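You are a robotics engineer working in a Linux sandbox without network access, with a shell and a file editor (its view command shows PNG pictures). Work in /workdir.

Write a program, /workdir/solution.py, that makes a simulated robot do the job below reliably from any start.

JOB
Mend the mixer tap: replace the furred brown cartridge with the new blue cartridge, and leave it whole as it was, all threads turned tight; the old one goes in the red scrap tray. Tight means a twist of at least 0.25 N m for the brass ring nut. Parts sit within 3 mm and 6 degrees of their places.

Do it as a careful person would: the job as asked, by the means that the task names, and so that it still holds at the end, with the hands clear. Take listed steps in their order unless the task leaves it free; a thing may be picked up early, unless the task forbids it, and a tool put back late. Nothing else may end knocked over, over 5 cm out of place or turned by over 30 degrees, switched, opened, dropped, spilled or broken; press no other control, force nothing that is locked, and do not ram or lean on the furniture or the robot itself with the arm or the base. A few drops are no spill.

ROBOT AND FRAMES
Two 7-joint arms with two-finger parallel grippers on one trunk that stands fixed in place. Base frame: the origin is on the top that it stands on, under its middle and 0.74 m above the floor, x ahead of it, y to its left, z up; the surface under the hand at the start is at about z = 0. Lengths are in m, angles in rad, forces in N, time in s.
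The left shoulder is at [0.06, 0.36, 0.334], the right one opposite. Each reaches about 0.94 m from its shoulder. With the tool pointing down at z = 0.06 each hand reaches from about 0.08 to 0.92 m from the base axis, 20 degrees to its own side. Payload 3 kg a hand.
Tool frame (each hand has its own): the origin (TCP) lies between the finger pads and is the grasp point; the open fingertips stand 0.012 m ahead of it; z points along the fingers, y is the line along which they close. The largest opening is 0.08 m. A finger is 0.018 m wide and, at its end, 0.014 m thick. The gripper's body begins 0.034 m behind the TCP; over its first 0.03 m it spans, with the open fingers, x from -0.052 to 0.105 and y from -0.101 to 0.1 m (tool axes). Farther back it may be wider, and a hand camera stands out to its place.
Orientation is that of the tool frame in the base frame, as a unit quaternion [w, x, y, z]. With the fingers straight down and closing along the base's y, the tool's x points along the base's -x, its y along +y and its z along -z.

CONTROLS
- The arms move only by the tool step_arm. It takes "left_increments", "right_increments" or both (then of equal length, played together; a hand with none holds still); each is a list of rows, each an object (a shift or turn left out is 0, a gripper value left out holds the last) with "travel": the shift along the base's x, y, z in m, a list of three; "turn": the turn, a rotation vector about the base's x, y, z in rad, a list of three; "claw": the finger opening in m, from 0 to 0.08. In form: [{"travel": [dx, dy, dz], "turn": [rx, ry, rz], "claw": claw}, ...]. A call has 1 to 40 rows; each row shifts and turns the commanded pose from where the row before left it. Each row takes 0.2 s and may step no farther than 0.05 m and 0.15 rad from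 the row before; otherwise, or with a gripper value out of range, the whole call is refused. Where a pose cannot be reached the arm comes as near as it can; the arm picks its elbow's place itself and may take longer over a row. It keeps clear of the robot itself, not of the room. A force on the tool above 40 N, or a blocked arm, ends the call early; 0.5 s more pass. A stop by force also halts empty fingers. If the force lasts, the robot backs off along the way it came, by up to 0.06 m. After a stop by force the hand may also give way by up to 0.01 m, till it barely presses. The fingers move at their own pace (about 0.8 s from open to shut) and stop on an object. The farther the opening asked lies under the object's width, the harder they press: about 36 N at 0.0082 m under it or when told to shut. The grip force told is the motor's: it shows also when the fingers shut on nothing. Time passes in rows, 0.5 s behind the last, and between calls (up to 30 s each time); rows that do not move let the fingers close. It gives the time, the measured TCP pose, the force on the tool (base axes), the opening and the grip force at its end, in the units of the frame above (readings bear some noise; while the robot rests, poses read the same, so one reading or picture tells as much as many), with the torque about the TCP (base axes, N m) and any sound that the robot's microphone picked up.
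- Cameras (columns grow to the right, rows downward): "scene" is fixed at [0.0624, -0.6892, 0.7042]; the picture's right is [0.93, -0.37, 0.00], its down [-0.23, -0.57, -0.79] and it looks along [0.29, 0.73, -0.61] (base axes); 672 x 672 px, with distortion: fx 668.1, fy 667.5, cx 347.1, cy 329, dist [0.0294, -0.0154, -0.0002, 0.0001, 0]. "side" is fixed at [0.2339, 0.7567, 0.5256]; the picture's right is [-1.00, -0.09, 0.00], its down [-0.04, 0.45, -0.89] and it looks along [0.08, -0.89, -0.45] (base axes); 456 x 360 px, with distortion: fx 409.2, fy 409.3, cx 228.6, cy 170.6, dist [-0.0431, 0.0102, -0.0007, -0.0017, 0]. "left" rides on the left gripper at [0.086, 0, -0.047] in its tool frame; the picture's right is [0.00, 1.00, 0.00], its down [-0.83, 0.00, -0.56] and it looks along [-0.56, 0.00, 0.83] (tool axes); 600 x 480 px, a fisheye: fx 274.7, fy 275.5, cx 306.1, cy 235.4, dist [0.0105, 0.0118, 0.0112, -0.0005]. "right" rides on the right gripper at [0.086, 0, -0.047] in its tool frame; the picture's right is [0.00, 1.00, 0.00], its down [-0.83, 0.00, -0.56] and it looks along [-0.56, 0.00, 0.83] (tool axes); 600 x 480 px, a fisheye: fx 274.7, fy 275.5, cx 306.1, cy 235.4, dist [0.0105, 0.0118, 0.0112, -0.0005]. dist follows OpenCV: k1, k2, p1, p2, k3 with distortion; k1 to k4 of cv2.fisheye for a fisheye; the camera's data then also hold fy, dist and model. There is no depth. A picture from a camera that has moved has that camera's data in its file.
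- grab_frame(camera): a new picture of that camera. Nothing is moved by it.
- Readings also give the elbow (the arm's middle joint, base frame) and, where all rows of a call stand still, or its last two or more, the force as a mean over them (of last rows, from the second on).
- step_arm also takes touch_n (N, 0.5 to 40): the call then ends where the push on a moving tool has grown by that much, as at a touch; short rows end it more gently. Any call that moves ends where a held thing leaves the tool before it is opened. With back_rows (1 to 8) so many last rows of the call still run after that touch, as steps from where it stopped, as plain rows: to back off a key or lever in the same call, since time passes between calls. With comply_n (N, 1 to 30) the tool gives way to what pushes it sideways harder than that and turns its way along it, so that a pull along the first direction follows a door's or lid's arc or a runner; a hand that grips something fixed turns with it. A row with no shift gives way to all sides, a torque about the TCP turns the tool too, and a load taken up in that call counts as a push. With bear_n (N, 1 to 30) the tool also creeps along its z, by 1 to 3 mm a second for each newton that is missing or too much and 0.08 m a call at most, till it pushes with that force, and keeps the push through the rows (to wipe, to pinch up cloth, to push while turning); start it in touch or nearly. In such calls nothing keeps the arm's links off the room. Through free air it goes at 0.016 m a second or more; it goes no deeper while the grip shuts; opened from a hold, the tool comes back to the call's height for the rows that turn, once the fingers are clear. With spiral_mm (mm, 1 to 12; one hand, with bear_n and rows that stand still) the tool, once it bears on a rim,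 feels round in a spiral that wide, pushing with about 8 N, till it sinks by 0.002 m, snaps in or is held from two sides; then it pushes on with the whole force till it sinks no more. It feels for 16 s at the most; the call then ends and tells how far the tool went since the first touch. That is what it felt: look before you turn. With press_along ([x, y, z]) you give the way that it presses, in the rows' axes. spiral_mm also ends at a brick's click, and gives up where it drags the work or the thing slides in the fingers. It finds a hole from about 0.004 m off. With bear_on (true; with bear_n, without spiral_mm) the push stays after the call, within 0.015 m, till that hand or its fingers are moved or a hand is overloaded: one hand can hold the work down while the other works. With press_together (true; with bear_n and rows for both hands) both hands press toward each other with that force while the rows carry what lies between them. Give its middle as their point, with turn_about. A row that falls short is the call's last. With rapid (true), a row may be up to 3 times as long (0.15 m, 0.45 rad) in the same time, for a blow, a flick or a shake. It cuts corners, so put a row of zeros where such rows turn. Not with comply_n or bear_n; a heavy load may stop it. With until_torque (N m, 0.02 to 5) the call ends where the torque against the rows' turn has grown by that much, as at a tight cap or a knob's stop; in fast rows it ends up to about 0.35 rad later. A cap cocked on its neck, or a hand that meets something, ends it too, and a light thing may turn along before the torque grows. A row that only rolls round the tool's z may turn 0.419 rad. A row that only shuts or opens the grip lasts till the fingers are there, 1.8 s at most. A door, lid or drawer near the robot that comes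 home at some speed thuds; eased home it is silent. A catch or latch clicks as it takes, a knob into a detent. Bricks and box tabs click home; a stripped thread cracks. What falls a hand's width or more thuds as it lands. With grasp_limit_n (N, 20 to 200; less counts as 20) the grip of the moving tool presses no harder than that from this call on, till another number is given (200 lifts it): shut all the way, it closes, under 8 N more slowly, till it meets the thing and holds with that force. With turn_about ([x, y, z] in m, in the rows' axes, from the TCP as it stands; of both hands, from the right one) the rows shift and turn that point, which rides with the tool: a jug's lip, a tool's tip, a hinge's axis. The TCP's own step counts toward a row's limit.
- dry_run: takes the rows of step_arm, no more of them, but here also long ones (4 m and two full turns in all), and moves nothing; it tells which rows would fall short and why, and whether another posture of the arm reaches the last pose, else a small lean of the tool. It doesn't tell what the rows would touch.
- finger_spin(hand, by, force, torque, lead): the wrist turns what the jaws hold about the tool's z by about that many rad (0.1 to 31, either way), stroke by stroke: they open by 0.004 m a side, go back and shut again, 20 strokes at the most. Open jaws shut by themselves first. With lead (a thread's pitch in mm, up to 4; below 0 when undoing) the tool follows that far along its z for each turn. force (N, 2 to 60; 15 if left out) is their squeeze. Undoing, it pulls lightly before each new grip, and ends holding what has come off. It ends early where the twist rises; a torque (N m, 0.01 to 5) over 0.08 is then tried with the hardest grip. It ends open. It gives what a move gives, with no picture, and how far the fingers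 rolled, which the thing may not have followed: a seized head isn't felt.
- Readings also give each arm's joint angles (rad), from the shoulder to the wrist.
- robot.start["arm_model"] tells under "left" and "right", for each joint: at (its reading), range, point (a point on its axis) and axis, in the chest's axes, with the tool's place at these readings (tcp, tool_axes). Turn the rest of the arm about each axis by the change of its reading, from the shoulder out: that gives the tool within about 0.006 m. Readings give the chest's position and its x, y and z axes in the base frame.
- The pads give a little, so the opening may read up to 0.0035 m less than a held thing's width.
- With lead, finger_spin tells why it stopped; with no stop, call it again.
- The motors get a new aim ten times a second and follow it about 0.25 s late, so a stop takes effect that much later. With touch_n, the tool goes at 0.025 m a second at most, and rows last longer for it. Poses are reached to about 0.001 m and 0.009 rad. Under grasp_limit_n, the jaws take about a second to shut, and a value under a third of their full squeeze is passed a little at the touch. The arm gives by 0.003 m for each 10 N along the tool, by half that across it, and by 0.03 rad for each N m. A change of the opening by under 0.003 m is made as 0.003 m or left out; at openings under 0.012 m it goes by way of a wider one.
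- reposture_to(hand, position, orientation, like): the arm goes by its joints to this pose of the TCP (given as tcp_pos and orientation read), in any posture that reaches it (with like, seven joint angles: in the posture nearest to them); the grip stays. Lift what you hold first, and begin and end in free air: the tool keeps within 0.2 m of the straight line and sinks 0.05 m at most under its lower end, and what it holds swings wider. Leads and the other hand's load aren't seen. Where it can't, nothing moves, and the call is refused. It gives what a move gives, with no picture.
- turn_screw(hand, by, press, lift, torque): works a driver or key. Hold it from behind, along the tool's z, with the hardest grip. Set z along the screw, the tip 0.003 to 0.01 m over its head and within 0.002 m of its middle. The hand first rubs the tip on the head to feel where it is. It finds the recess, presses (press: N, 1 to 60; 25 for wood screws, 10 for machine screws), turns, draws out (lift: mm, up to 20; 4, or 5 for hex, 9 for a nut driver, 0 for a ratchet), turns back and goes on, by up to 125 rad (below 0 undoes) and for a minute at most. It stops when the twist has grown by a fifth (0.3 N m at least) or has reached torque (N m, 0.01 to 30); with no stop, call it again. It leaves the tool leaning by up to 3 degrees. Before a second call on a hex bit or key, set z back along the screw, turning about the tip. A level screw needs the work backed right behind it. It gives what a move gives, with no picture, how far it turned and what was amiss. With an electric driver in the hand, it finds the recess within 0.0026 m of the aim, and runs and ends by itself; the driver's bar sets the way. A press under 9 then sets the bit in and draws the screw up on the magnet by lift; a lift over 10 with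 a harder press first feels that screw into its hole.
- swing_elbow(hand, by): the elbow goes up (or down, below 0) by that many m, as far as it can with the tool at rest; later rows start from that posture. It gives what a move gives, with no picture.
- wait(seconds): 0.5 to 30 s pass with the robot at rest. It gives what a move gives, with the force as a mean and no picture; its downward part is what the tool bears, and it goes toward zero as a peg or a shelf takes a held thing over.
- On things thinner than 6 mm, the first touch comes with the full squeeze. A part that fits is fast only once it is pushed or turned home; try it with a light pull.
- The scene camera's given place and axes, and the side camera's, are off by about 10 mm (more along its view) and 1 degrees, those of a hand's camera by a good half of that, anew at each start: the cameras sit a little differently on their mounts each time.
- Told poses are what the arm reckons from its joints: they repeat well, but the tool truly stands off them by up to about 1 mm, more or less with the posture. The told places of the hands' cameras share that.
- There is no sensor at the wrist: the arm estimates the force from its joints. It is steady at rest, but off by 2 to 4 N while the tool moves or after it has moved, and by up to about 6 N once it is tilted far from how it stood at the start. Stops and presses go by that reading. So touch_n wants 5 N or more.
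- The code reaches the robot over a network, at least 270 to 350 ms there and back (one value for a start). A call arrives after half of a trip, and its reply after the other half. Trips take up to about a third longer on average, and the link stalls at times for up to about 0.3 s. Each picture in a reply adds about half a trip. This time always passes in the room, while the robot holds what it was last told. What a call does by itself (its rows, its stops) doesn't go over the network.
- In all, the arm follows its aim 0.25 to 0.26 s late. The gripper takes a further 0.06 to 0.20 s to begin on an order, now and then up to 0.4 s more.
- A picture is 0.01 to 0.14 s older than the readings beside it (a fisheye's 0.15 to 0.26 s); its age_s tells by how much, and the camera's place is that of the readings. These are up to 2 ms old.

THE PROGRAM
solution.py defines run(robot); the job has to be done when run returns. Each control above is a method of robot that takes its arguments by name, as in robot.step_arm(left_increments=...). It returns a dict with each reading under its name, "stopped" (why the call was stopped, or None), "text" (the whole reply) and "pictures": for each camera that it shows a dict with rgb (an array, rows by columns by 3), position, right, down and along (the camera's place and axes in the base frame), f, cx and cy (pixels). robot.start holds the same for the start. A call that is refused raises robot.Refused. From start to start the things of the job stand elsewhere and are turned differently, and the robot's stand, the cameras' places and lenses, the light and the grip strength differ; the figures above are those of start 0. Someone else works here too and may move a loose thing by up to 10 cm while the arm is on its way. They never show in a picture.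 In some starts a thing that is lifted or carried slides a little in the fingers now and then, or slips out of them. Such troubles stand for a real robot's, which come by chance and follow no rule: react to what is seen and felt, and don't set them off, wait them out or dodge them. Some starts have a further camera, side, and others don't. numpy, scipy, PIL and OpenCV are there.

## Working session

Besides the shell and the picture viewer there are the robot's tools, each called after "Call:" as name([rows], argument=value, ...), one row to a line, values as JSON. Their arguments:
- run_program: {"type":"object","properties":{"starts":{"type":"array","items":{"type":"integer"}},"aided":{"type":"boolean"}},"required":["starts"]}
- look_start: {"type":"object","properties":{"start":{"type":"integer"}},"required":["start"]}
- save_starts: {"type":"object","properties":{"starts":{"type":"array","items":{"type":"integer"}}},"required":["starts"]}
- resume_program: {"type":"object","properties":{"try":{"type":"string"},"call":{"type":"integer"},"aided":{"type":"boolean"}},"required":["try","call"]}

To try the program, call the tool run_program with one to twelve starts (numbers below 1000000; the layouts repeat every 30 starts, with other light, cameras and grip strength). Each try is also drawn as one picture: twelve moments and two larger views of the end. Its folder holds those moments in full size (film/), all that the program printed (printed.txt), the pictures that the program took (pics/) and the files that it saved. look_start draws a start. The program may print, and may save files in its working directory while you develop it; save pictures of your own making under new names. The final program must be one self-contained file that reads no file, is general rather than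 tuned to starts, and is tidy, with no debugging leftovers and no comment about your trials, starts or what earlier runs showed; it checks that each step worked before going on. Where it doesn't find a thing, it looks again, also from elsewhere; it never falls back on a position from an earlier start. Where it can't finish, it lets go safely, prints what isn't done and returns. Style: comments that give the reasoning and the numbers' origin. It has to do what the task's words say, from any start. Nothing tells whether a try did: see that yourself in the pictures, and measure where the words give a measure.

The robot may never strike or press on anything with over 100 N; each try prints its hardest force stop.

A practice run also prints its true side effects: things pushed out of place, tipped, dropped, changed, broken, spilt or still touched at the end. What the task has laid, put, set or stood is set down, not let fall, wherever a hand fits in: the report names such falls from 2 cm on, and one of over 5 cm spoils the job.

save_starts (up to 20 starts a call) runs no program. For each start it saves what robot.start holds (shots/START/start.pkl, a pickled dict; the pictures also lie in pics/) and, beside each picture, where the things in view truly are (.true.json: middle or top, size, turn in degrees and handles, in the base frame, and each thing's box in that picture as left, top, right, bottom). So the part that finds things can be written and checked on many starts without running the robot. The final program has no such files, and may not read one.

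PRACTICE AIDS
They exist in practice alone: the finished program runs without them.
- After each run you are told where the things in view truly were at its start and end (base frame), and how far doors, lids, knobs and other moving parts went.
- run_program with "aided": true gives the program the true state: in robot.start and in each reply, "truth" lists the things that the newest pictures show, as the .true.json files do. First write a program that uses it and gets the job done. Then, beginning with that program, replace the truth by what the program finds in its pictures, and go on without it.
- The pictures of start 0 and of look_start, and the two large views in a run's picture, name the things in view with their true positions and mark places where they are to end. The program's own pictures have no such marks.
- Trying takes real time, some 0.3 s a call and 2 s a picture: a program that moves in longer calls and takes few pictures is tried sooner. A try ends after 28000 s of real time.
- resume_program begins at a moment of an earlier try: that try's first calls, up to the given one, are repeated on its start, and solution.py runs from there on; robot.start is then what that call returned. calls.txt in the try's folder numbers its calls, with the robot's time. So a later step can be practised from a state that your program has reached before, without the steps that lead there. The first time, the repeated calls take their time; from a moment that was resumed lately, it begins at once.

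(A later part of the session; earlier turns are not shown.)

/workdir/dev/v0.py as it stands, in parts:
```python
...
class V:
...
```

View /tmp/a.png

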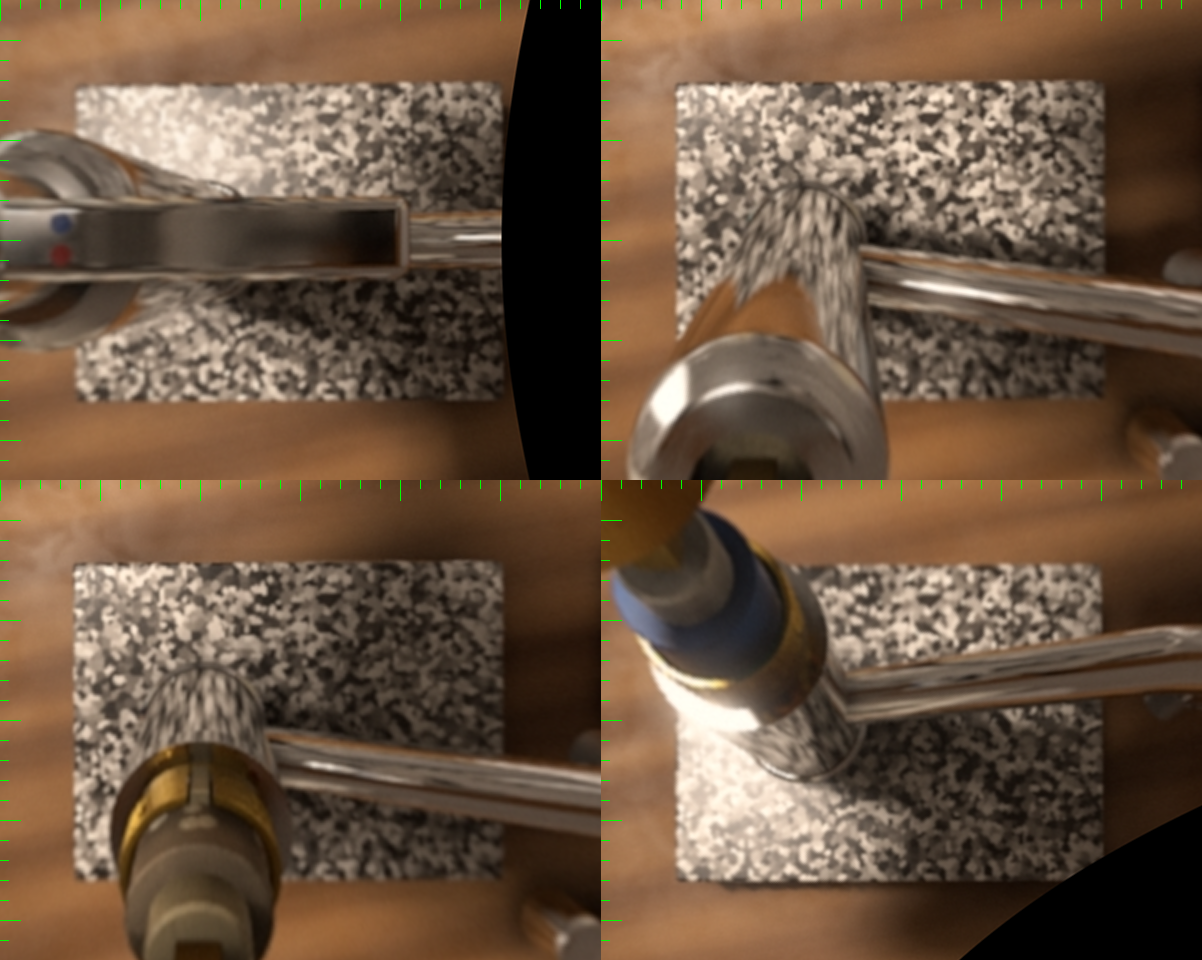

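```bash
cd /workdir/dev && cat > t1.py <<'EOF'
from v0 import *
for runs in (['012_start1'], ['006_start3', '007_start3', '009_start3']):
    fs = [f for r in runs for f in sorted(glob.glob(f'../runs/{r}/*.pkl'))]
    vs = [V(f, np.zeros(6)) for f in fs]
    A = np.vstack([np.hstack([v.TR, np.eye(3)[:, :2]]) for v in vs]); b = np.concatenate([v.t0 - v.Tp for v in vs])
    x = np.linalg.lstsq(A, b, rcond=None)[0]; r = (b - A @ x).reshape(-1, 3)
    print(runs, x.round(5), r.std(0).round(5))
    M = Rot.from_matrix([v.TR.T @ v.R0 for v in vs]).mean(); print(M.as_matrix().round(4))
    e = np.array([Rot.from_matrix(v.R0 @ (v.TR @ M.as_matrix()).T).as_rotvec() for v in vs]); print(e.mean(0).round(4), e.std(0).round(4))
    if len(runs) == 1:
        for v, rr, ee in list(zip(vs, r, e))[::3]: print(v.name[-14:], v.Tp, (rr * 1000).round(1), (ee * 1000).round(1))
for s in range(20):
    d = pickle.load(open(f'../shots/{s}/start.pkl', 'rb'))
    print(s, [((d['pictures'][h]['position'] - d[h + '_tcp_pos']) * 1000).round(1).tolist() for h in ('left', 'right')], d['pictures']['right']['along'], d['pictures']['right']['cx'], d['pictures']['left']['cx']) if s < 8 else 0
EOF
python3 t1.py
```

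```text
['012_start1'] [ 0.08579  0.      -0.04733  0.00031 -0.00134] [0.00034 0.0002  0.00042]
[[-1.200e-03 -8.267e-01 -5.626e-01]
 [ 1.000e+00 -1.100e-03 -5.000e-04]
 [-2.000e-04 -5.626e-01  8.267e-01]]
[-0.      0.0002 -0.    ] [0.0008 0.001  0.001 ]
_start1/b3.pkl [0.3686 0.0092 0.1859] [ 0.1  0.3 -0.1] [-0.9 -0.8 -0.4]
_start1/b6.pkl [0.3691 0.0086 0.195 ] [0.1 0.4 0.2] [-1.2  1.3 -0.4]
t1/dome2_a.pkl [ 0.5399 -0.3595  0.0806] [ 0.6 -0.1  0.4] [-0.2 -1.2  0.1]
rt1/dome_b.pkl [0.3705 0.0096 0.1514] [-0.1 -0.1 -0.1] [-0.3 -0.1  1.5]
_start1/e2.pkl [0.3703 0.0111 0.1849] [-0.   0.   0.4] [-0.4  0.4  1.5]
_start1/f1.pkl [0.3711 0.0107 0.201 ] [-0.3 -0.2  0.2] [ 0.1 -0.2 -0.7]
_start1/f4.pkl [0.3713 0.0091 0.2914] [ 0.   0.2 -0.5] [ 0.6  4.1 -0.3]
t1/lever_a.pkl [0.3703 0.0102 0.2343] [-0.5 -0.4  0.1] [ 0.7  0.1 -0.9]
_start1/m1.pkl [0.369  0.0089 0.2059] [ 0.2  0.1 -0.7] [0.7 0.4 0.9]
rt1/nut2_a.pkl [ 0.5187 -0.4603  0.0677] [-0.5 -0.4 -0.1] [ 1.9 -0.1 -0.3]
art1/old_a.pkl [0.3711 0.0097 0.2031] [ 0.1 -0.  -0.2] [-0.4  0.9 -1.1]
['006_start3', '007_start3', '009_start3'] [ 0.08586  0.      -0.0473  -0.00029  0.00155] [0.00021 0.00025 0.00027]
[[ 4.000e-04 -8.262e-01 -5.633e-01]
 [ 1.000e+00 -3.000e-04  1.100e-03]
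 [-1.100e-03 -5.633e-01  8.262e-01]]
[ 0.0006 -0.0005  0.    ] [0.0012 0.0014 0.0013]
0 [[-85.5, 0.1, 47.3], [-85.0, 1.4, 47.3]] [ 0.5618  0.0014 -0.8274] 306.1 306.1
1 [[-85.9, -0.2, 47.4], [-85.7, -0.8, 47.5]] [ 0.5621 -0.0031 -0.827 ] 306.1 306.1
2 [[-85.5, -0.1, 47.2], [-85.7, 2.1, 47.4]] [ 0.5601 -0.0015 -0.8284] 306.1 306.1
3 [[-85.9, 0.3, 47.0], [-86.2, 1.6, 47.2]] [ 5.635e-01  4.000e-04 -8.261e-01] 306.1 306.1
4 [[-85.2, 0.6, 47.1], [-86.1, 1.6, 47.3]] [ 5.621e-01 -2.000e-04 -8.271e-01] 306.1 306.1
5 [[-85.7, -0.5, 47.0], [-84.2, -1.1, 47.5]] [ 0.5616  0.0019 -0.8274] 306.1 306.1
6 [[-85.5, -0.4, 47.2], [-84.3, 0.7, 47.3]] [ 0.5628  0.0025 -0.8266] 306.1 306.1
7 [[-85.5, -0.3, 47.1], [-84.4, -1.0, 47.7]] [ 0.5617  0.0009 -0.8273] 306.1 306.1
```

```bash
cd /workdir; ls; ls dev runs; cat dev/xlib.py; cat dev/e7.py
```

```text
dev
pics
runs
shots
solution.py
start0
dev:
e1.py
e2.py
e3.py
e4.py
e5.py
e6.py
e7.py
e8.py
e9.py
fix1.npy
mont.py
t1.py
v0.py
xlib.py

runs:
003_start3
004_start3
005_start3
006_start3
007_start3
008_start3
009_start3
010_start3
011_start3
012_start1
013_start1
014_start1
import numpy as np, cv2, pickle, json
from scipy.spatial.transform import Rotation as Rot

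def qR(q):
    return Rot.from_quat([q[1], q[2], q[3], q[0]]).as_matrix()

def down(yaw, tilt=0.0):
    """tool pointing down, tool x toward base angle yaw (deg); tilt about tool y"""
    a = np.radians(yaw)
    x = np.array([np.cos(a), np.sin(a), 0]); z = np.array([0, 0, -1.0])
    R = np.column_stack([x, np.cross(z, x), z])
    return R @ Rot.from_rotvec([0, np.radians(tilt), 0]).as_matrix()

class X:
    def __init__(s, robot):
        s.r = robot; s.last = robot.start; s.n = 0; s.usecmd = True; s.truth = {}
        s.cmd = {h: (np.array(s.last[h + '_tcp_pos']), qR(s.last[h + '_orientation'])) for h in ('left', 'right')}
        s.take(robot.start)
    def take(s, rep):
        if 'left_tcp_pos' in rep: s.last = rep
        t = rep.get('truth')
        if t:
            if isinstance(t, dict): t = t.get('things', t)
            for th in t:
                s.truth[th['name']] = th
        return rep
    def pose(s, h):
        return np.array(s.last[h + '_tcp_pos']), qR(s.last[h + '_orientation'])
    def show(s, h, tag=''):
        l = s.last; p, R = s.pose(h)
        print(f"[{l['clock']:.1f}] {tag} {h} p={p.round(4)} yaw={np.degrees(np.arctan2(R[1,0],R[0,0])):.1f} z={R[:,2].round(3)} F={l[h+'_force']} T={l[h+'_torque']} w={l[h+'_width']} g={l[h+'_grip_force']} j7={l[h+'_joint angles'][6]} ")
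        extra = [x for x in l['text'].split('\n') if not x.startswith(('clock', 'left_', 'right_', 'chest', 'left joints allow', 'right joints allow'))]
        if extra: print('     ', ' | '.join(extra)[:300].replace('the commanded pose now lies on the row', ''))
    def go(s, h, p=None, R=None, claw=None, step=0.04, rstep=0.14, hold=0, tag='', **kw):
        p0, R0 = s.cmd[h] if s.usecmd else s.pose(h)
        p = p0 if p is None else np.array(p, float); R = R0 if R is None else R
        rv = Rot.from_matrix(R @ R0.T).as_rotvec()
        n = max(1, int(np.ceil(np.linalg.norm(p - p0) / step)), int(np.ceil(np.linalg.norm(rv) / rstep)))
        row = {'travel': ((p - p0) / n).tolist(), 'turn': (rv / n).tolist()}
        if claw is not None: row['claw'] = claw
        rows = [row] * n + [{}] * hold
        while rows:
            s.take(s.r.step_arm(**{h + '_increments': rows[:40]}, **kw)); rows = rows[40:]
            if s.last['stopped']: break
        s.cmd[h] = s.pose(h) if s.last['stopped'] or kw.get('bear_n') or kw.get('comply_n') else (p, R)
        s.show(h, tag or 'go')
        if 'out of reach' in s.last['text']: raise RuntimeError('reach')
        if 'left the tool' in s.last['text']: s.pic(h, 'drop'); s.tr(*s.truth); raise RuntimeError('drop')
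        return s.last
    def rel(s, h, d=(0, 0, 0), rz=0.0, n=1, claw=None, hold=0, tag='', **kw):
        row = {'travel': (np.array(d, float) / n).tolist(), 'turn': [0, 0, rz / n]}
        if claw is not None: row['claw'] = claw
        s.take(s.r.step_arm(**{h + '_increments': [row] * n + [{}] * hold}, **kw)); s.show(h, tag or 'rel')
        p, R = s.cmd[h]
        s.cmd[h] = s.pose(h) if s.last['stopped'] or kw.get('bear_n') or kw.get('comply_n') else (p + d, Rot.from_rotvec([0, 0, rz]).as_matrix() @ R)
        return s.last
    def pic(s, cam, name):
        rep = s.take(s.r.grab_frame(camera=cam))
        p = rep['pictures'][cam]
        d = {k: v for k, v in s.last.items() if k not in ('pictures',)}; d['truth'] = rep.get('truth')
        d['pic'] = p
        pickle.dump(d, open(f'{name}.pkl', 'wb'))
        cv2.imwrite(f'{name}.png', p['rgb'][:, :, ::-1])
        return p
    def tr(s, *names):
        for n in names:
            t = s.truth.get(n)
            print('   TRUTH', n, t and {k: v for k, v in t.items() if k not in ('name', 'box')})
    def call(s, h, name, **kw):
        s.take(getattr(s.r, name)(**kw)); s.show(h, name); s.cmd[h] = s.pose(h)
        return s.last
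def run(robot):
    x = X(robot); h = 'right'
    show = x.show
    x.show = lambda h, tag='': show(h, tag) if tag not in ('go', 'rel') or x.last['stopped'] or 'heard' in x.last['text'] else None
    d = np.array(x.truth['chrome dome']['centre']) * [1, 1, 0]; yaw = x.truth['chrome dome']['yaw']
    B = np.array(x.truth['blue cartridge']['centre']) * [1, 1, 0] + [0.002, 0, 0]
    T = np.array(x.truth['tap scrap']['top']) * [1, 1, 0]
    x.go('left', [0.45, 0.52, 0.4], down(180))
    def Z(z): return np.array([0, 0, z])
    def pick(P, z, R, w, name):
        x.go(h, P + Z(0.25), R, claw=w); x.go(h, P + Z(z + 0.05), R); x.pic(h, name + '_a'); x.go(h, P + Z(z), R, step=0.015)
        x.rel(h, claw=0.0, hold=2, tag='grip ' + name); x.pic(h, name + '_b')
        x.go(h, P + Z(z + 0.04), R, step=0.01); x.go(h, P + Z(0.25), R, step=0.025)
    def put(P, z, R, w, name):
        x.go(h, P + Z(0.25), R, step=0.025); x.go(h, P + Z(z + 0.012), R, step=0.025)
        x.go(h, P + Z(z - 0.01), R, touch_n=6, tag='put ' + name); x.rel(h, claw=w, hold=2)
        x.go(h, P + Z(z + 0.05), R); x.pic(h, name + '_c'); x.go(h, P + Z(0.25), R)
    PL, PD, PN = np.array([0.52, -0.16, 0]), np.array([0.54, -0.36, 0]), np.array([0.52, -0.46, 0])
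    RL = down(yaw)
    pick(d, 0.184, RL, 0.055, 'lever'); put(PL, 0.016, RL, 0.055, 'lever')
    R = down(200)
    pick(d, 0.151, R, 0.08, 'dome'); put(PD, 0.031, R, 0.08, 'dome')
    R = down(170)
    x.go(h, d + Z(0.25), R); x.go(h, d + Z(0.151), R, claw=0.065)
    for i in range(3):
        x.call(h, 'finger_spin', hand=h, by=-30, force=25, lead=-1.5)
        if x.last['stopped']: break
    x.rel(h, [0, 0, 0.08], n=8, claw=0.0, tag='lift')
    j7 = x.last['right_joint angles'][6]
    R0 = x.pose(h)[1]; y0 = np.degrees(np.arctan2(R0[1, 0], R0[0, 0]))
    if j7 < -1.8: x.go(h, d + Z(0.25), down(y0 - 110))
    R = down(200)
    put(PN, 0.022, R, 0.07, 'nut')
    RC = down(yaw - 90)
    pick(d, 0.153, RC, 0.055, 'old'); put(T, 0.045, RC, 0.055, 'old')
    pick(B, 0.045, down(180), 0.055, 'blue')
    x.go(h, d + Z(0.25), RC, step=0.025); x.go(h, d + Z(0.186), RC, step=0.02); x.pic(h, 'b3'); x.tr('blue cartridge')
    x.go(h, d + Z(0.148), RC, touch_n=8, tag='insert'); x.pic(h, 'b4'); x.tr('blue cartridge')
    x.rel(h, hold=5, bear_n=15, tag='bear'); x.pic(h, 'b5'); x.tr('blue cartridge')
    x.rel(h, claw=0.055, hold=2, tag='open')
    x.go(h, d + Z(0.2), RC); x.pic(h, 'b6'); x.tr('blue cartridge', 'brass ring nut'); x.go(h, d + Z(0.25), RC)
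    pick(PN, 0.022, R, 0.07, 'nut2')
    R = down(330)
    x.go(h, d + Z(0.25), R, step=0.025); x.go(h, d + Z(0.21), R, step=0.02); x.pic(h, 'm1'); x.tr('brass ring nut')
    x.go(h, d + Z(0.15), R, touch_n=6, tag='nut on'); x.pic(h, 'm2'); x.tr('brass ring nut')
    for i in range(3):
        x.call(h, 'finger_spin', hand=h, by=30, force=25, lead=1.5, torque=0.5); x.pic(h, 'm3'); x.tr('brass ring nut', 'spare mixer tap')
        if x.last['stopped']: break
    x.rel(h, [0, 0, 0.09], n=4, claw=0.08)
    j7 = x.last['right_joint angles'][6]
    R0 = x.pose(h)[1]; y0 = np.degrees(np.arctan2(R0[1, 0], R0[0, 0]))
    if j7 < -1.8: x.go(h, d + Z(0.25), down(y0 - 110))
    R = down(200)
    x.go(h, d + Z(0.25), R)
    pick(PD, 0.031, R, 0.08, 'dome2')
    x.go(h, d + Z(0.25), R, step=0.025); x.go(h, d + Z(0.22), R, step=0.02); x.pic(h, 'e1'); x.tr('chrome dome')
    x.go(h, d + Z(0.146), R, touch_n=6, tag='dome on'); x.pic(h, 'e2'); x.tr('chrome dome')
    for f in (8, 15, 25):
        x.rel(h, hold=5, bear_n=f, tag='bear'); x.pic(h, 'e3'); x.tr('chrome dome')
    x.rel(h, claw=0.08, hold=2, tag='open')
    x.go(h, d + Z(0.25), R); x.pic(h, 'e4'); x.tr('chrome dome', 'chrome lever')
    # the parked lever leans 11 degrees toward its arm
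    u = np.array([np.cos(np.radians(yaw)), np.sin(np.radians(yaw)), 0])
    RT = down(yaw, -11); print(RT[:, 0])
    if RT[2, 0] > 0: RT = down(yaw, 11)
    pick(PL + 0.0035 * u, 0.019, RT, 0.055, 'lever2')
    x.go(h, d + Z(0.25), RL, step=0.025); x.go(h, d + Z(0.21), RL, step=0.02); x.pic(h, 'f1'); x.tr('chrome lever')
    x.go(h, d + Z(0.178), RL, touch_n=6, tag='lever on'); x.pic(h, 'f2'); x.tr('chrome lever')
    for f in (8, 15, 25):
        x.rel(h, hold=5, bear_n=f, tag='bear'); x.pic(h, 'f3'); x.tr('chrome lever')
    x.rel(h, claw=0.06, hold=2, tag='open')
    x.go(h, d + Z(0.3), RL); x.pic(h, 'f4'); x.tr('chrome lever')
```

```bash
cd /workdir; cat dev/v0.py; cat dev/mont.py; ls runs/012*; cat shots/1/pics/000_right.true.json | head -150
```

```text
import numpy as np, cv2, pickle, glob, sys
from scipy.spatial.transform import Rotation as Rot
from scipy.optimize import least_squares
def rv(v): return Rot.from_rotvec(v).as_matrix()
class V:
    def __init__(s, f, fix, hand='right'):
        d = pickle.load(open(f, 'rb')); s.d = d; p = d['pic']; s.p = p; s.rgb = p['rgb']; s.fix = fix; s.name = f
        s.R0 = np.column_stack([p['right'], p['down'], p['along']]); u, _, vt = np.linalg.svd(s.R0); s.R0 = u @ vt; s.t0 = np.array(p['position'])
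        q = d[hand + '_orientation']; s.TR = Rot.from_quat([*q[1:], q[0]]).as_matrix(); s.Tp = np.array(d[hand + '_tcp_pos']); s.w = d[hand + '_width']
        s.truth = {t['name']: t for t in d['truth'] or []}
    def pose(s, fix=None):
        fix = s.fix if fix is None else fix
        return s.R0 @ rv(fix[:3]), s.t0 + s.R0 @ fix[3:]
    def project(s, P, fix=None):
        R, t = s.pose(fix); c = (P - t) @ R; r = np.hypot(c[..., 0], c[..., 1]) + 1e-12; th = np.arctan2(r, c[..., 2]); k = s.p['dist']; t2 = th * th
        m = th * (1 + t2 * (k[0] + t2 * (k[1] + t2 * (k[2] + t2 * k[3])))) / r
        return np.stack([s.p['f'] * m * c[..., 0] + s.p['cx'], s.p['fy'] * m * c[..., 1] + s.p['cy']], -1)
    def rays(s, uv):
        x = (uv[..., 0] - s.p['cx']) / s.p['f']; y = (uv[..., 1] - s.p['cy']) / s.p['fy']; d = np.hypot(x, y) + 1e-12; th = d.copy(); k = s.p['dist']
        for _ in range(12):
            t2 = th * th; th = d / (1 + t2 * (k[0] + t2 * (k[1] + t2 * (k[2] + t2 * k[3]))))
        return np.stack([np.sin(th) * x / d, np.sin(th) * y / d, np.cos(th)], -1)
    def onplane(s, rays, z, fix=None):
        R, t = s.pose(fix); d = rays @ R.T
        return t + d * ((z - t[2]) / d[..., 2:3])
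    def warp(s, P):
        uv = s.project(P).astype(np.float32)
        return cv2.remap(s.rgb, uv[..., 0], uv[..., 1], cv2.INTER_CUBIC)
def grid(o, yaw, xs, ys, z):
    a = np.radians(yaw); X, Y = np.meshgrid(xs, ys)
    return np.stack([o[0] + X * np.cos(a) - Y * np.sin(a), o[1] + X * np.sin(a) + Y * np.cos(a), np.full_like(X, z)], -1)
def calib(vs, o, yaw, zs=0.03, freez=False):
    fix = vs[0].fix
    G = grid(o, yaw, np.arange(-0.09, 0.16, 0.0005), np.arange(-0.1, 0.1, 0.0005), zs)
    for it, S in enumerate((36, 10, 4)):
        G[..., 2] = zs
        O = [cv2.cvtColor(v.warp(G), cv2.COLOR_RGB2GRAY).astype(np.float32) for v in vs]
        O = [cv2.GaussianBlur(a, (0, 0), 1) - cv2.GaussianBlur(a, (0, 0), 8) for a in O]
        M = []
        for i in range(len(vs)):
            for j in range(i):
                A, B = [], []
                for r in range(60, 345, 20):
                    for c in range(70, 430, 20):
                        h = 16
                        if min(r, c) - h - S < 0: continue
                        T = O[i][r - h:r + h + 1, c - h:c + h + 1]
                        if T.std() < 6: continue
                        m = cv2.matchTemplate(O[j][r - h - S:r + h + S + 1, c - h - S:c + h + S + 1], T, cv2.TM_CCOEFF_NORMED)
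                        _, q, _, (a, b) = cv2.minMaxLoc(m)
                        if q < 0.8 or not (0 < a < m.shape[1] - 1 and 0 < b < m.shape[0] - 1): continue
                        da = 0.5 * (m[b, a - 1] - m[b, a + 1]) / (m[b, a - 1] - 2 * q + m[b, a + 1]); db = 0.5 * (m[b - 1, a] - m[b + 1, a]) / (m[b - 1, a] - 2 * q + m[b + 1, a])
                        A.append(G[r, c]); B.append(G[r, c] + (a + da - S) * (G[0, 1] - G[0, 0]) + (b + db - S) * (G[1, 0] - G[0, 0]))
                if len(A) > 5: M.append((i, j, vs[i].rays(vs[i].project(np.array(A))), vs[j].rays(vs[j].project(np.array(B)))))
        def res(x):
            return np.concatenate([(vs[i].onplane(a, zs, x) - vs[j].onplane(b, zs, x))[:, :2].ravel() for i, j, a, b in M]) * 1000
        r = least_squares(res, fix, loss='cauchy', f_scale=1.0 if it == 0 else 0.3, x_scale=0.005)
        fix[:] = r.x
        print(it, len(r.fun) // 2, 'median', np.median(abs(r.fun)).round(3), 'fix', (fix * 1000).round(1))
    return fix
if __name__ == '__main__':
    fix = np.zeros(6)
    R = '../runs/012_start1/'
    vs = [V(R + n + '.pkl', fix) for n in ('lever_a', 'dome_a', 'old_a', 'dome_b', 'm1', 'm3', 'b6', 'e4', 'f4')]
    for v in vs: print(v.name, v.Tp, (v.TR.T @ (v.t0 - v.Tp)).round(4), Rot.from_matrix(v.TR.T @ v.R0).as_rotvec().round(4))
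    calib(vs[:4] + vs[6:7], (0.37, 0.01), -81)
    np.save('fix1.npy', fix)
    G = grid((0.37, 0.01), -81, np.arange(-0.1, 0.2, 0.0005), np.arange(-0.12, 0.12, 0.0005), 0.03)
    ims = [v.warp(G) for v in (vs[0], vs[1], vs[2], vs[4])]
    for im in ims:
        for k in range(0, 600, 20): cv2.line(im, (k, 0), (k, 8 if k % 100 else 20), (0, 255, 0)); cv2.line(im, (0, k + 40), (8 if k % 100 else 20, k + 40), (0, 255, 0))
    cv2.imwrite('/tmp/a.png', np.vstack([np.hstack(ims[:2]), np.hstack(ims[2:])])[:, :, ::-1])
import sys, cv2, numpy as np
# usage: mont.py out cols scale [crop=x0,y0,x1,y1] files...
out, cols, sc = sys.argv[1], int(sys.argv[2]), float(sys.argv[3]); a = sys.argv[4:]
crop = None
if a[0].startswith('crop='): crop = list(map(int, a[0][5:].split(','))); a = a[1:]
ims = []
for f in a:
    im = cv2.imread(f)
    if crop: im = im[crop[1]:crop[3], crop[0]:crop[2]]
    im = cv2.resize(im, None, fx=sc, fy=sc, interpolation=cv2.INTER_CUBIC if sc > 1 else cv2.INTER_AREA)
    cv2.putText(im, '/'.join(f.split('/')[-2:])[-32:], (3, 14), 0, 0.45, (0, 255, 255), 1)
    ims.append(im)
h = max(i.shape[0] for i in ims); w = max(i.shape[1] for i in ims)
rows = -(-len(ims) // cols)
M = np.zeros((rows * h, cols * w, 3), np.uint8)
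for k, im in enumerate(ims): M[k // cols * h:k // cols * h + im.shape[0], k % cols * w:k % cols * w + im.shape[1]] = im
cv2.imwrite(out, M)
b3.pkl
b3.png
b4.pkl
b4.png
b5.pkl
b5.png
b6.pkl
b6.png
blue_a.pkl
blue_a.png
blue_b.pkl
blue_b.png
calls.txt
dome2_a.pkl
dome2_a.png
dome2_b.pkl
dome2_b.png
dome_a.pkl
dome_a.png
dome_b.pkl
dome_b.png
dome_c.pkl
dome_c.png
e1.pkl
e1.png
e2.pkl
e2.png
e3.pkl
e3.png
e4.pkl
e4.png
f1.pkl
f1.png
f2.pkl
f2.png
f3.pkl
f3.png
f4.pkl
f4.png
film
film.png
lever2_a.pkl
lever2_a.png
lever2_b.pkl
lever2_b.png
lever_a.pkl
lever_a.png
lever_b.pkl
lever_b.png
lever_c.pkl
lever_c.png
m1.pkl
m1.png
m2.pkl
m2.png
m3.pkl
m3.png
nut2_a.pkl
nut2_a.png
nut2_b.pkl
nut2_b.png
nut_c.pkl
nut_c.png
old_a.pkl
old_a.png
old_b.pkl
old_b.png
old_c.pkl
old_c.png
pics
printed.txt
solution.py
{"time_s": 0.0, "things": [{"name": "spare mixer tap", "centre": [0.379, -0.044, 0.069], "size": [0.239, 0.16, 0.138], "yaw": -81.0, "tilt": 0, "foot_top_z": [0.0, 0.138], "box": [376, -90, 593, 71]}, {"name": "blue cartridge", "centre": [0.346, 0.225, 0.039], "size": [0.035, 0.038, 0.07], "yaw": -90.0, "tilt": 0, "foot_top_z": [0.004, 0.074]}, {"name": "chrome dome", "centre": [0.37, 0.01, 0.143], "size": [0.056, 0.056, 0.046], "yaw": -81.0, "tilt": 0, "foot_top_z": [0.12, 0.166], "box": [532, -47, 557, -31]}, {"name": "chrome lever", "centre": [0.376, -0.027, 0.18], "size": [0.108, 0.032, 0.024], "yaw": -81.0, "tilt": 0, "foot_top_z": [0.168, 0.193]}, {"name": "tap scrap", "top": [0.389, -0.286, 0.004], "size": [0.124, 0.124], "yaw": -84.0}, {"name": "mixer tap leaflet", "centre": [0.622, 0.225, 0.133], "size": [0.42, 0.193, 0.265], "yaw": -88.0, "tilt": 0, "foot_top_z": [0.0, 0.265], "box": [442, 50, 635, 258]}, {"name": "red scrap tray", "centre": [0.389, -0.286, 0.013], "size":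 [0.13, 0.13, 0.025], "yaw": -84.0, "tilt": 0, "foot_top_z": [0.0, 0.025], "box": [202, -94, 339, 5]}]}
```

```bash
cd /workdir; R=runs/012_start1; python dev/mont.py /tmp/a.png 3 1 $R/lever_a.png $R/lever_b.png $R/lever_c.png $R/dome_a.png $R/dome_b.png $R/dome_c.png; python dev/mont.py /tmp/b.png 3 1 $R/nut_c.png $R/old_a.png $R/old_b.png $R/blue_a.png $R/blue_b.png $R/b3.png;  python dev/mont.py /tmp/c.png 3 1 $R/b6.png $R/m1.png $R/m2.png $R/m3.png $R/e1.png $R/f1.png
```

```text
(no output)
```

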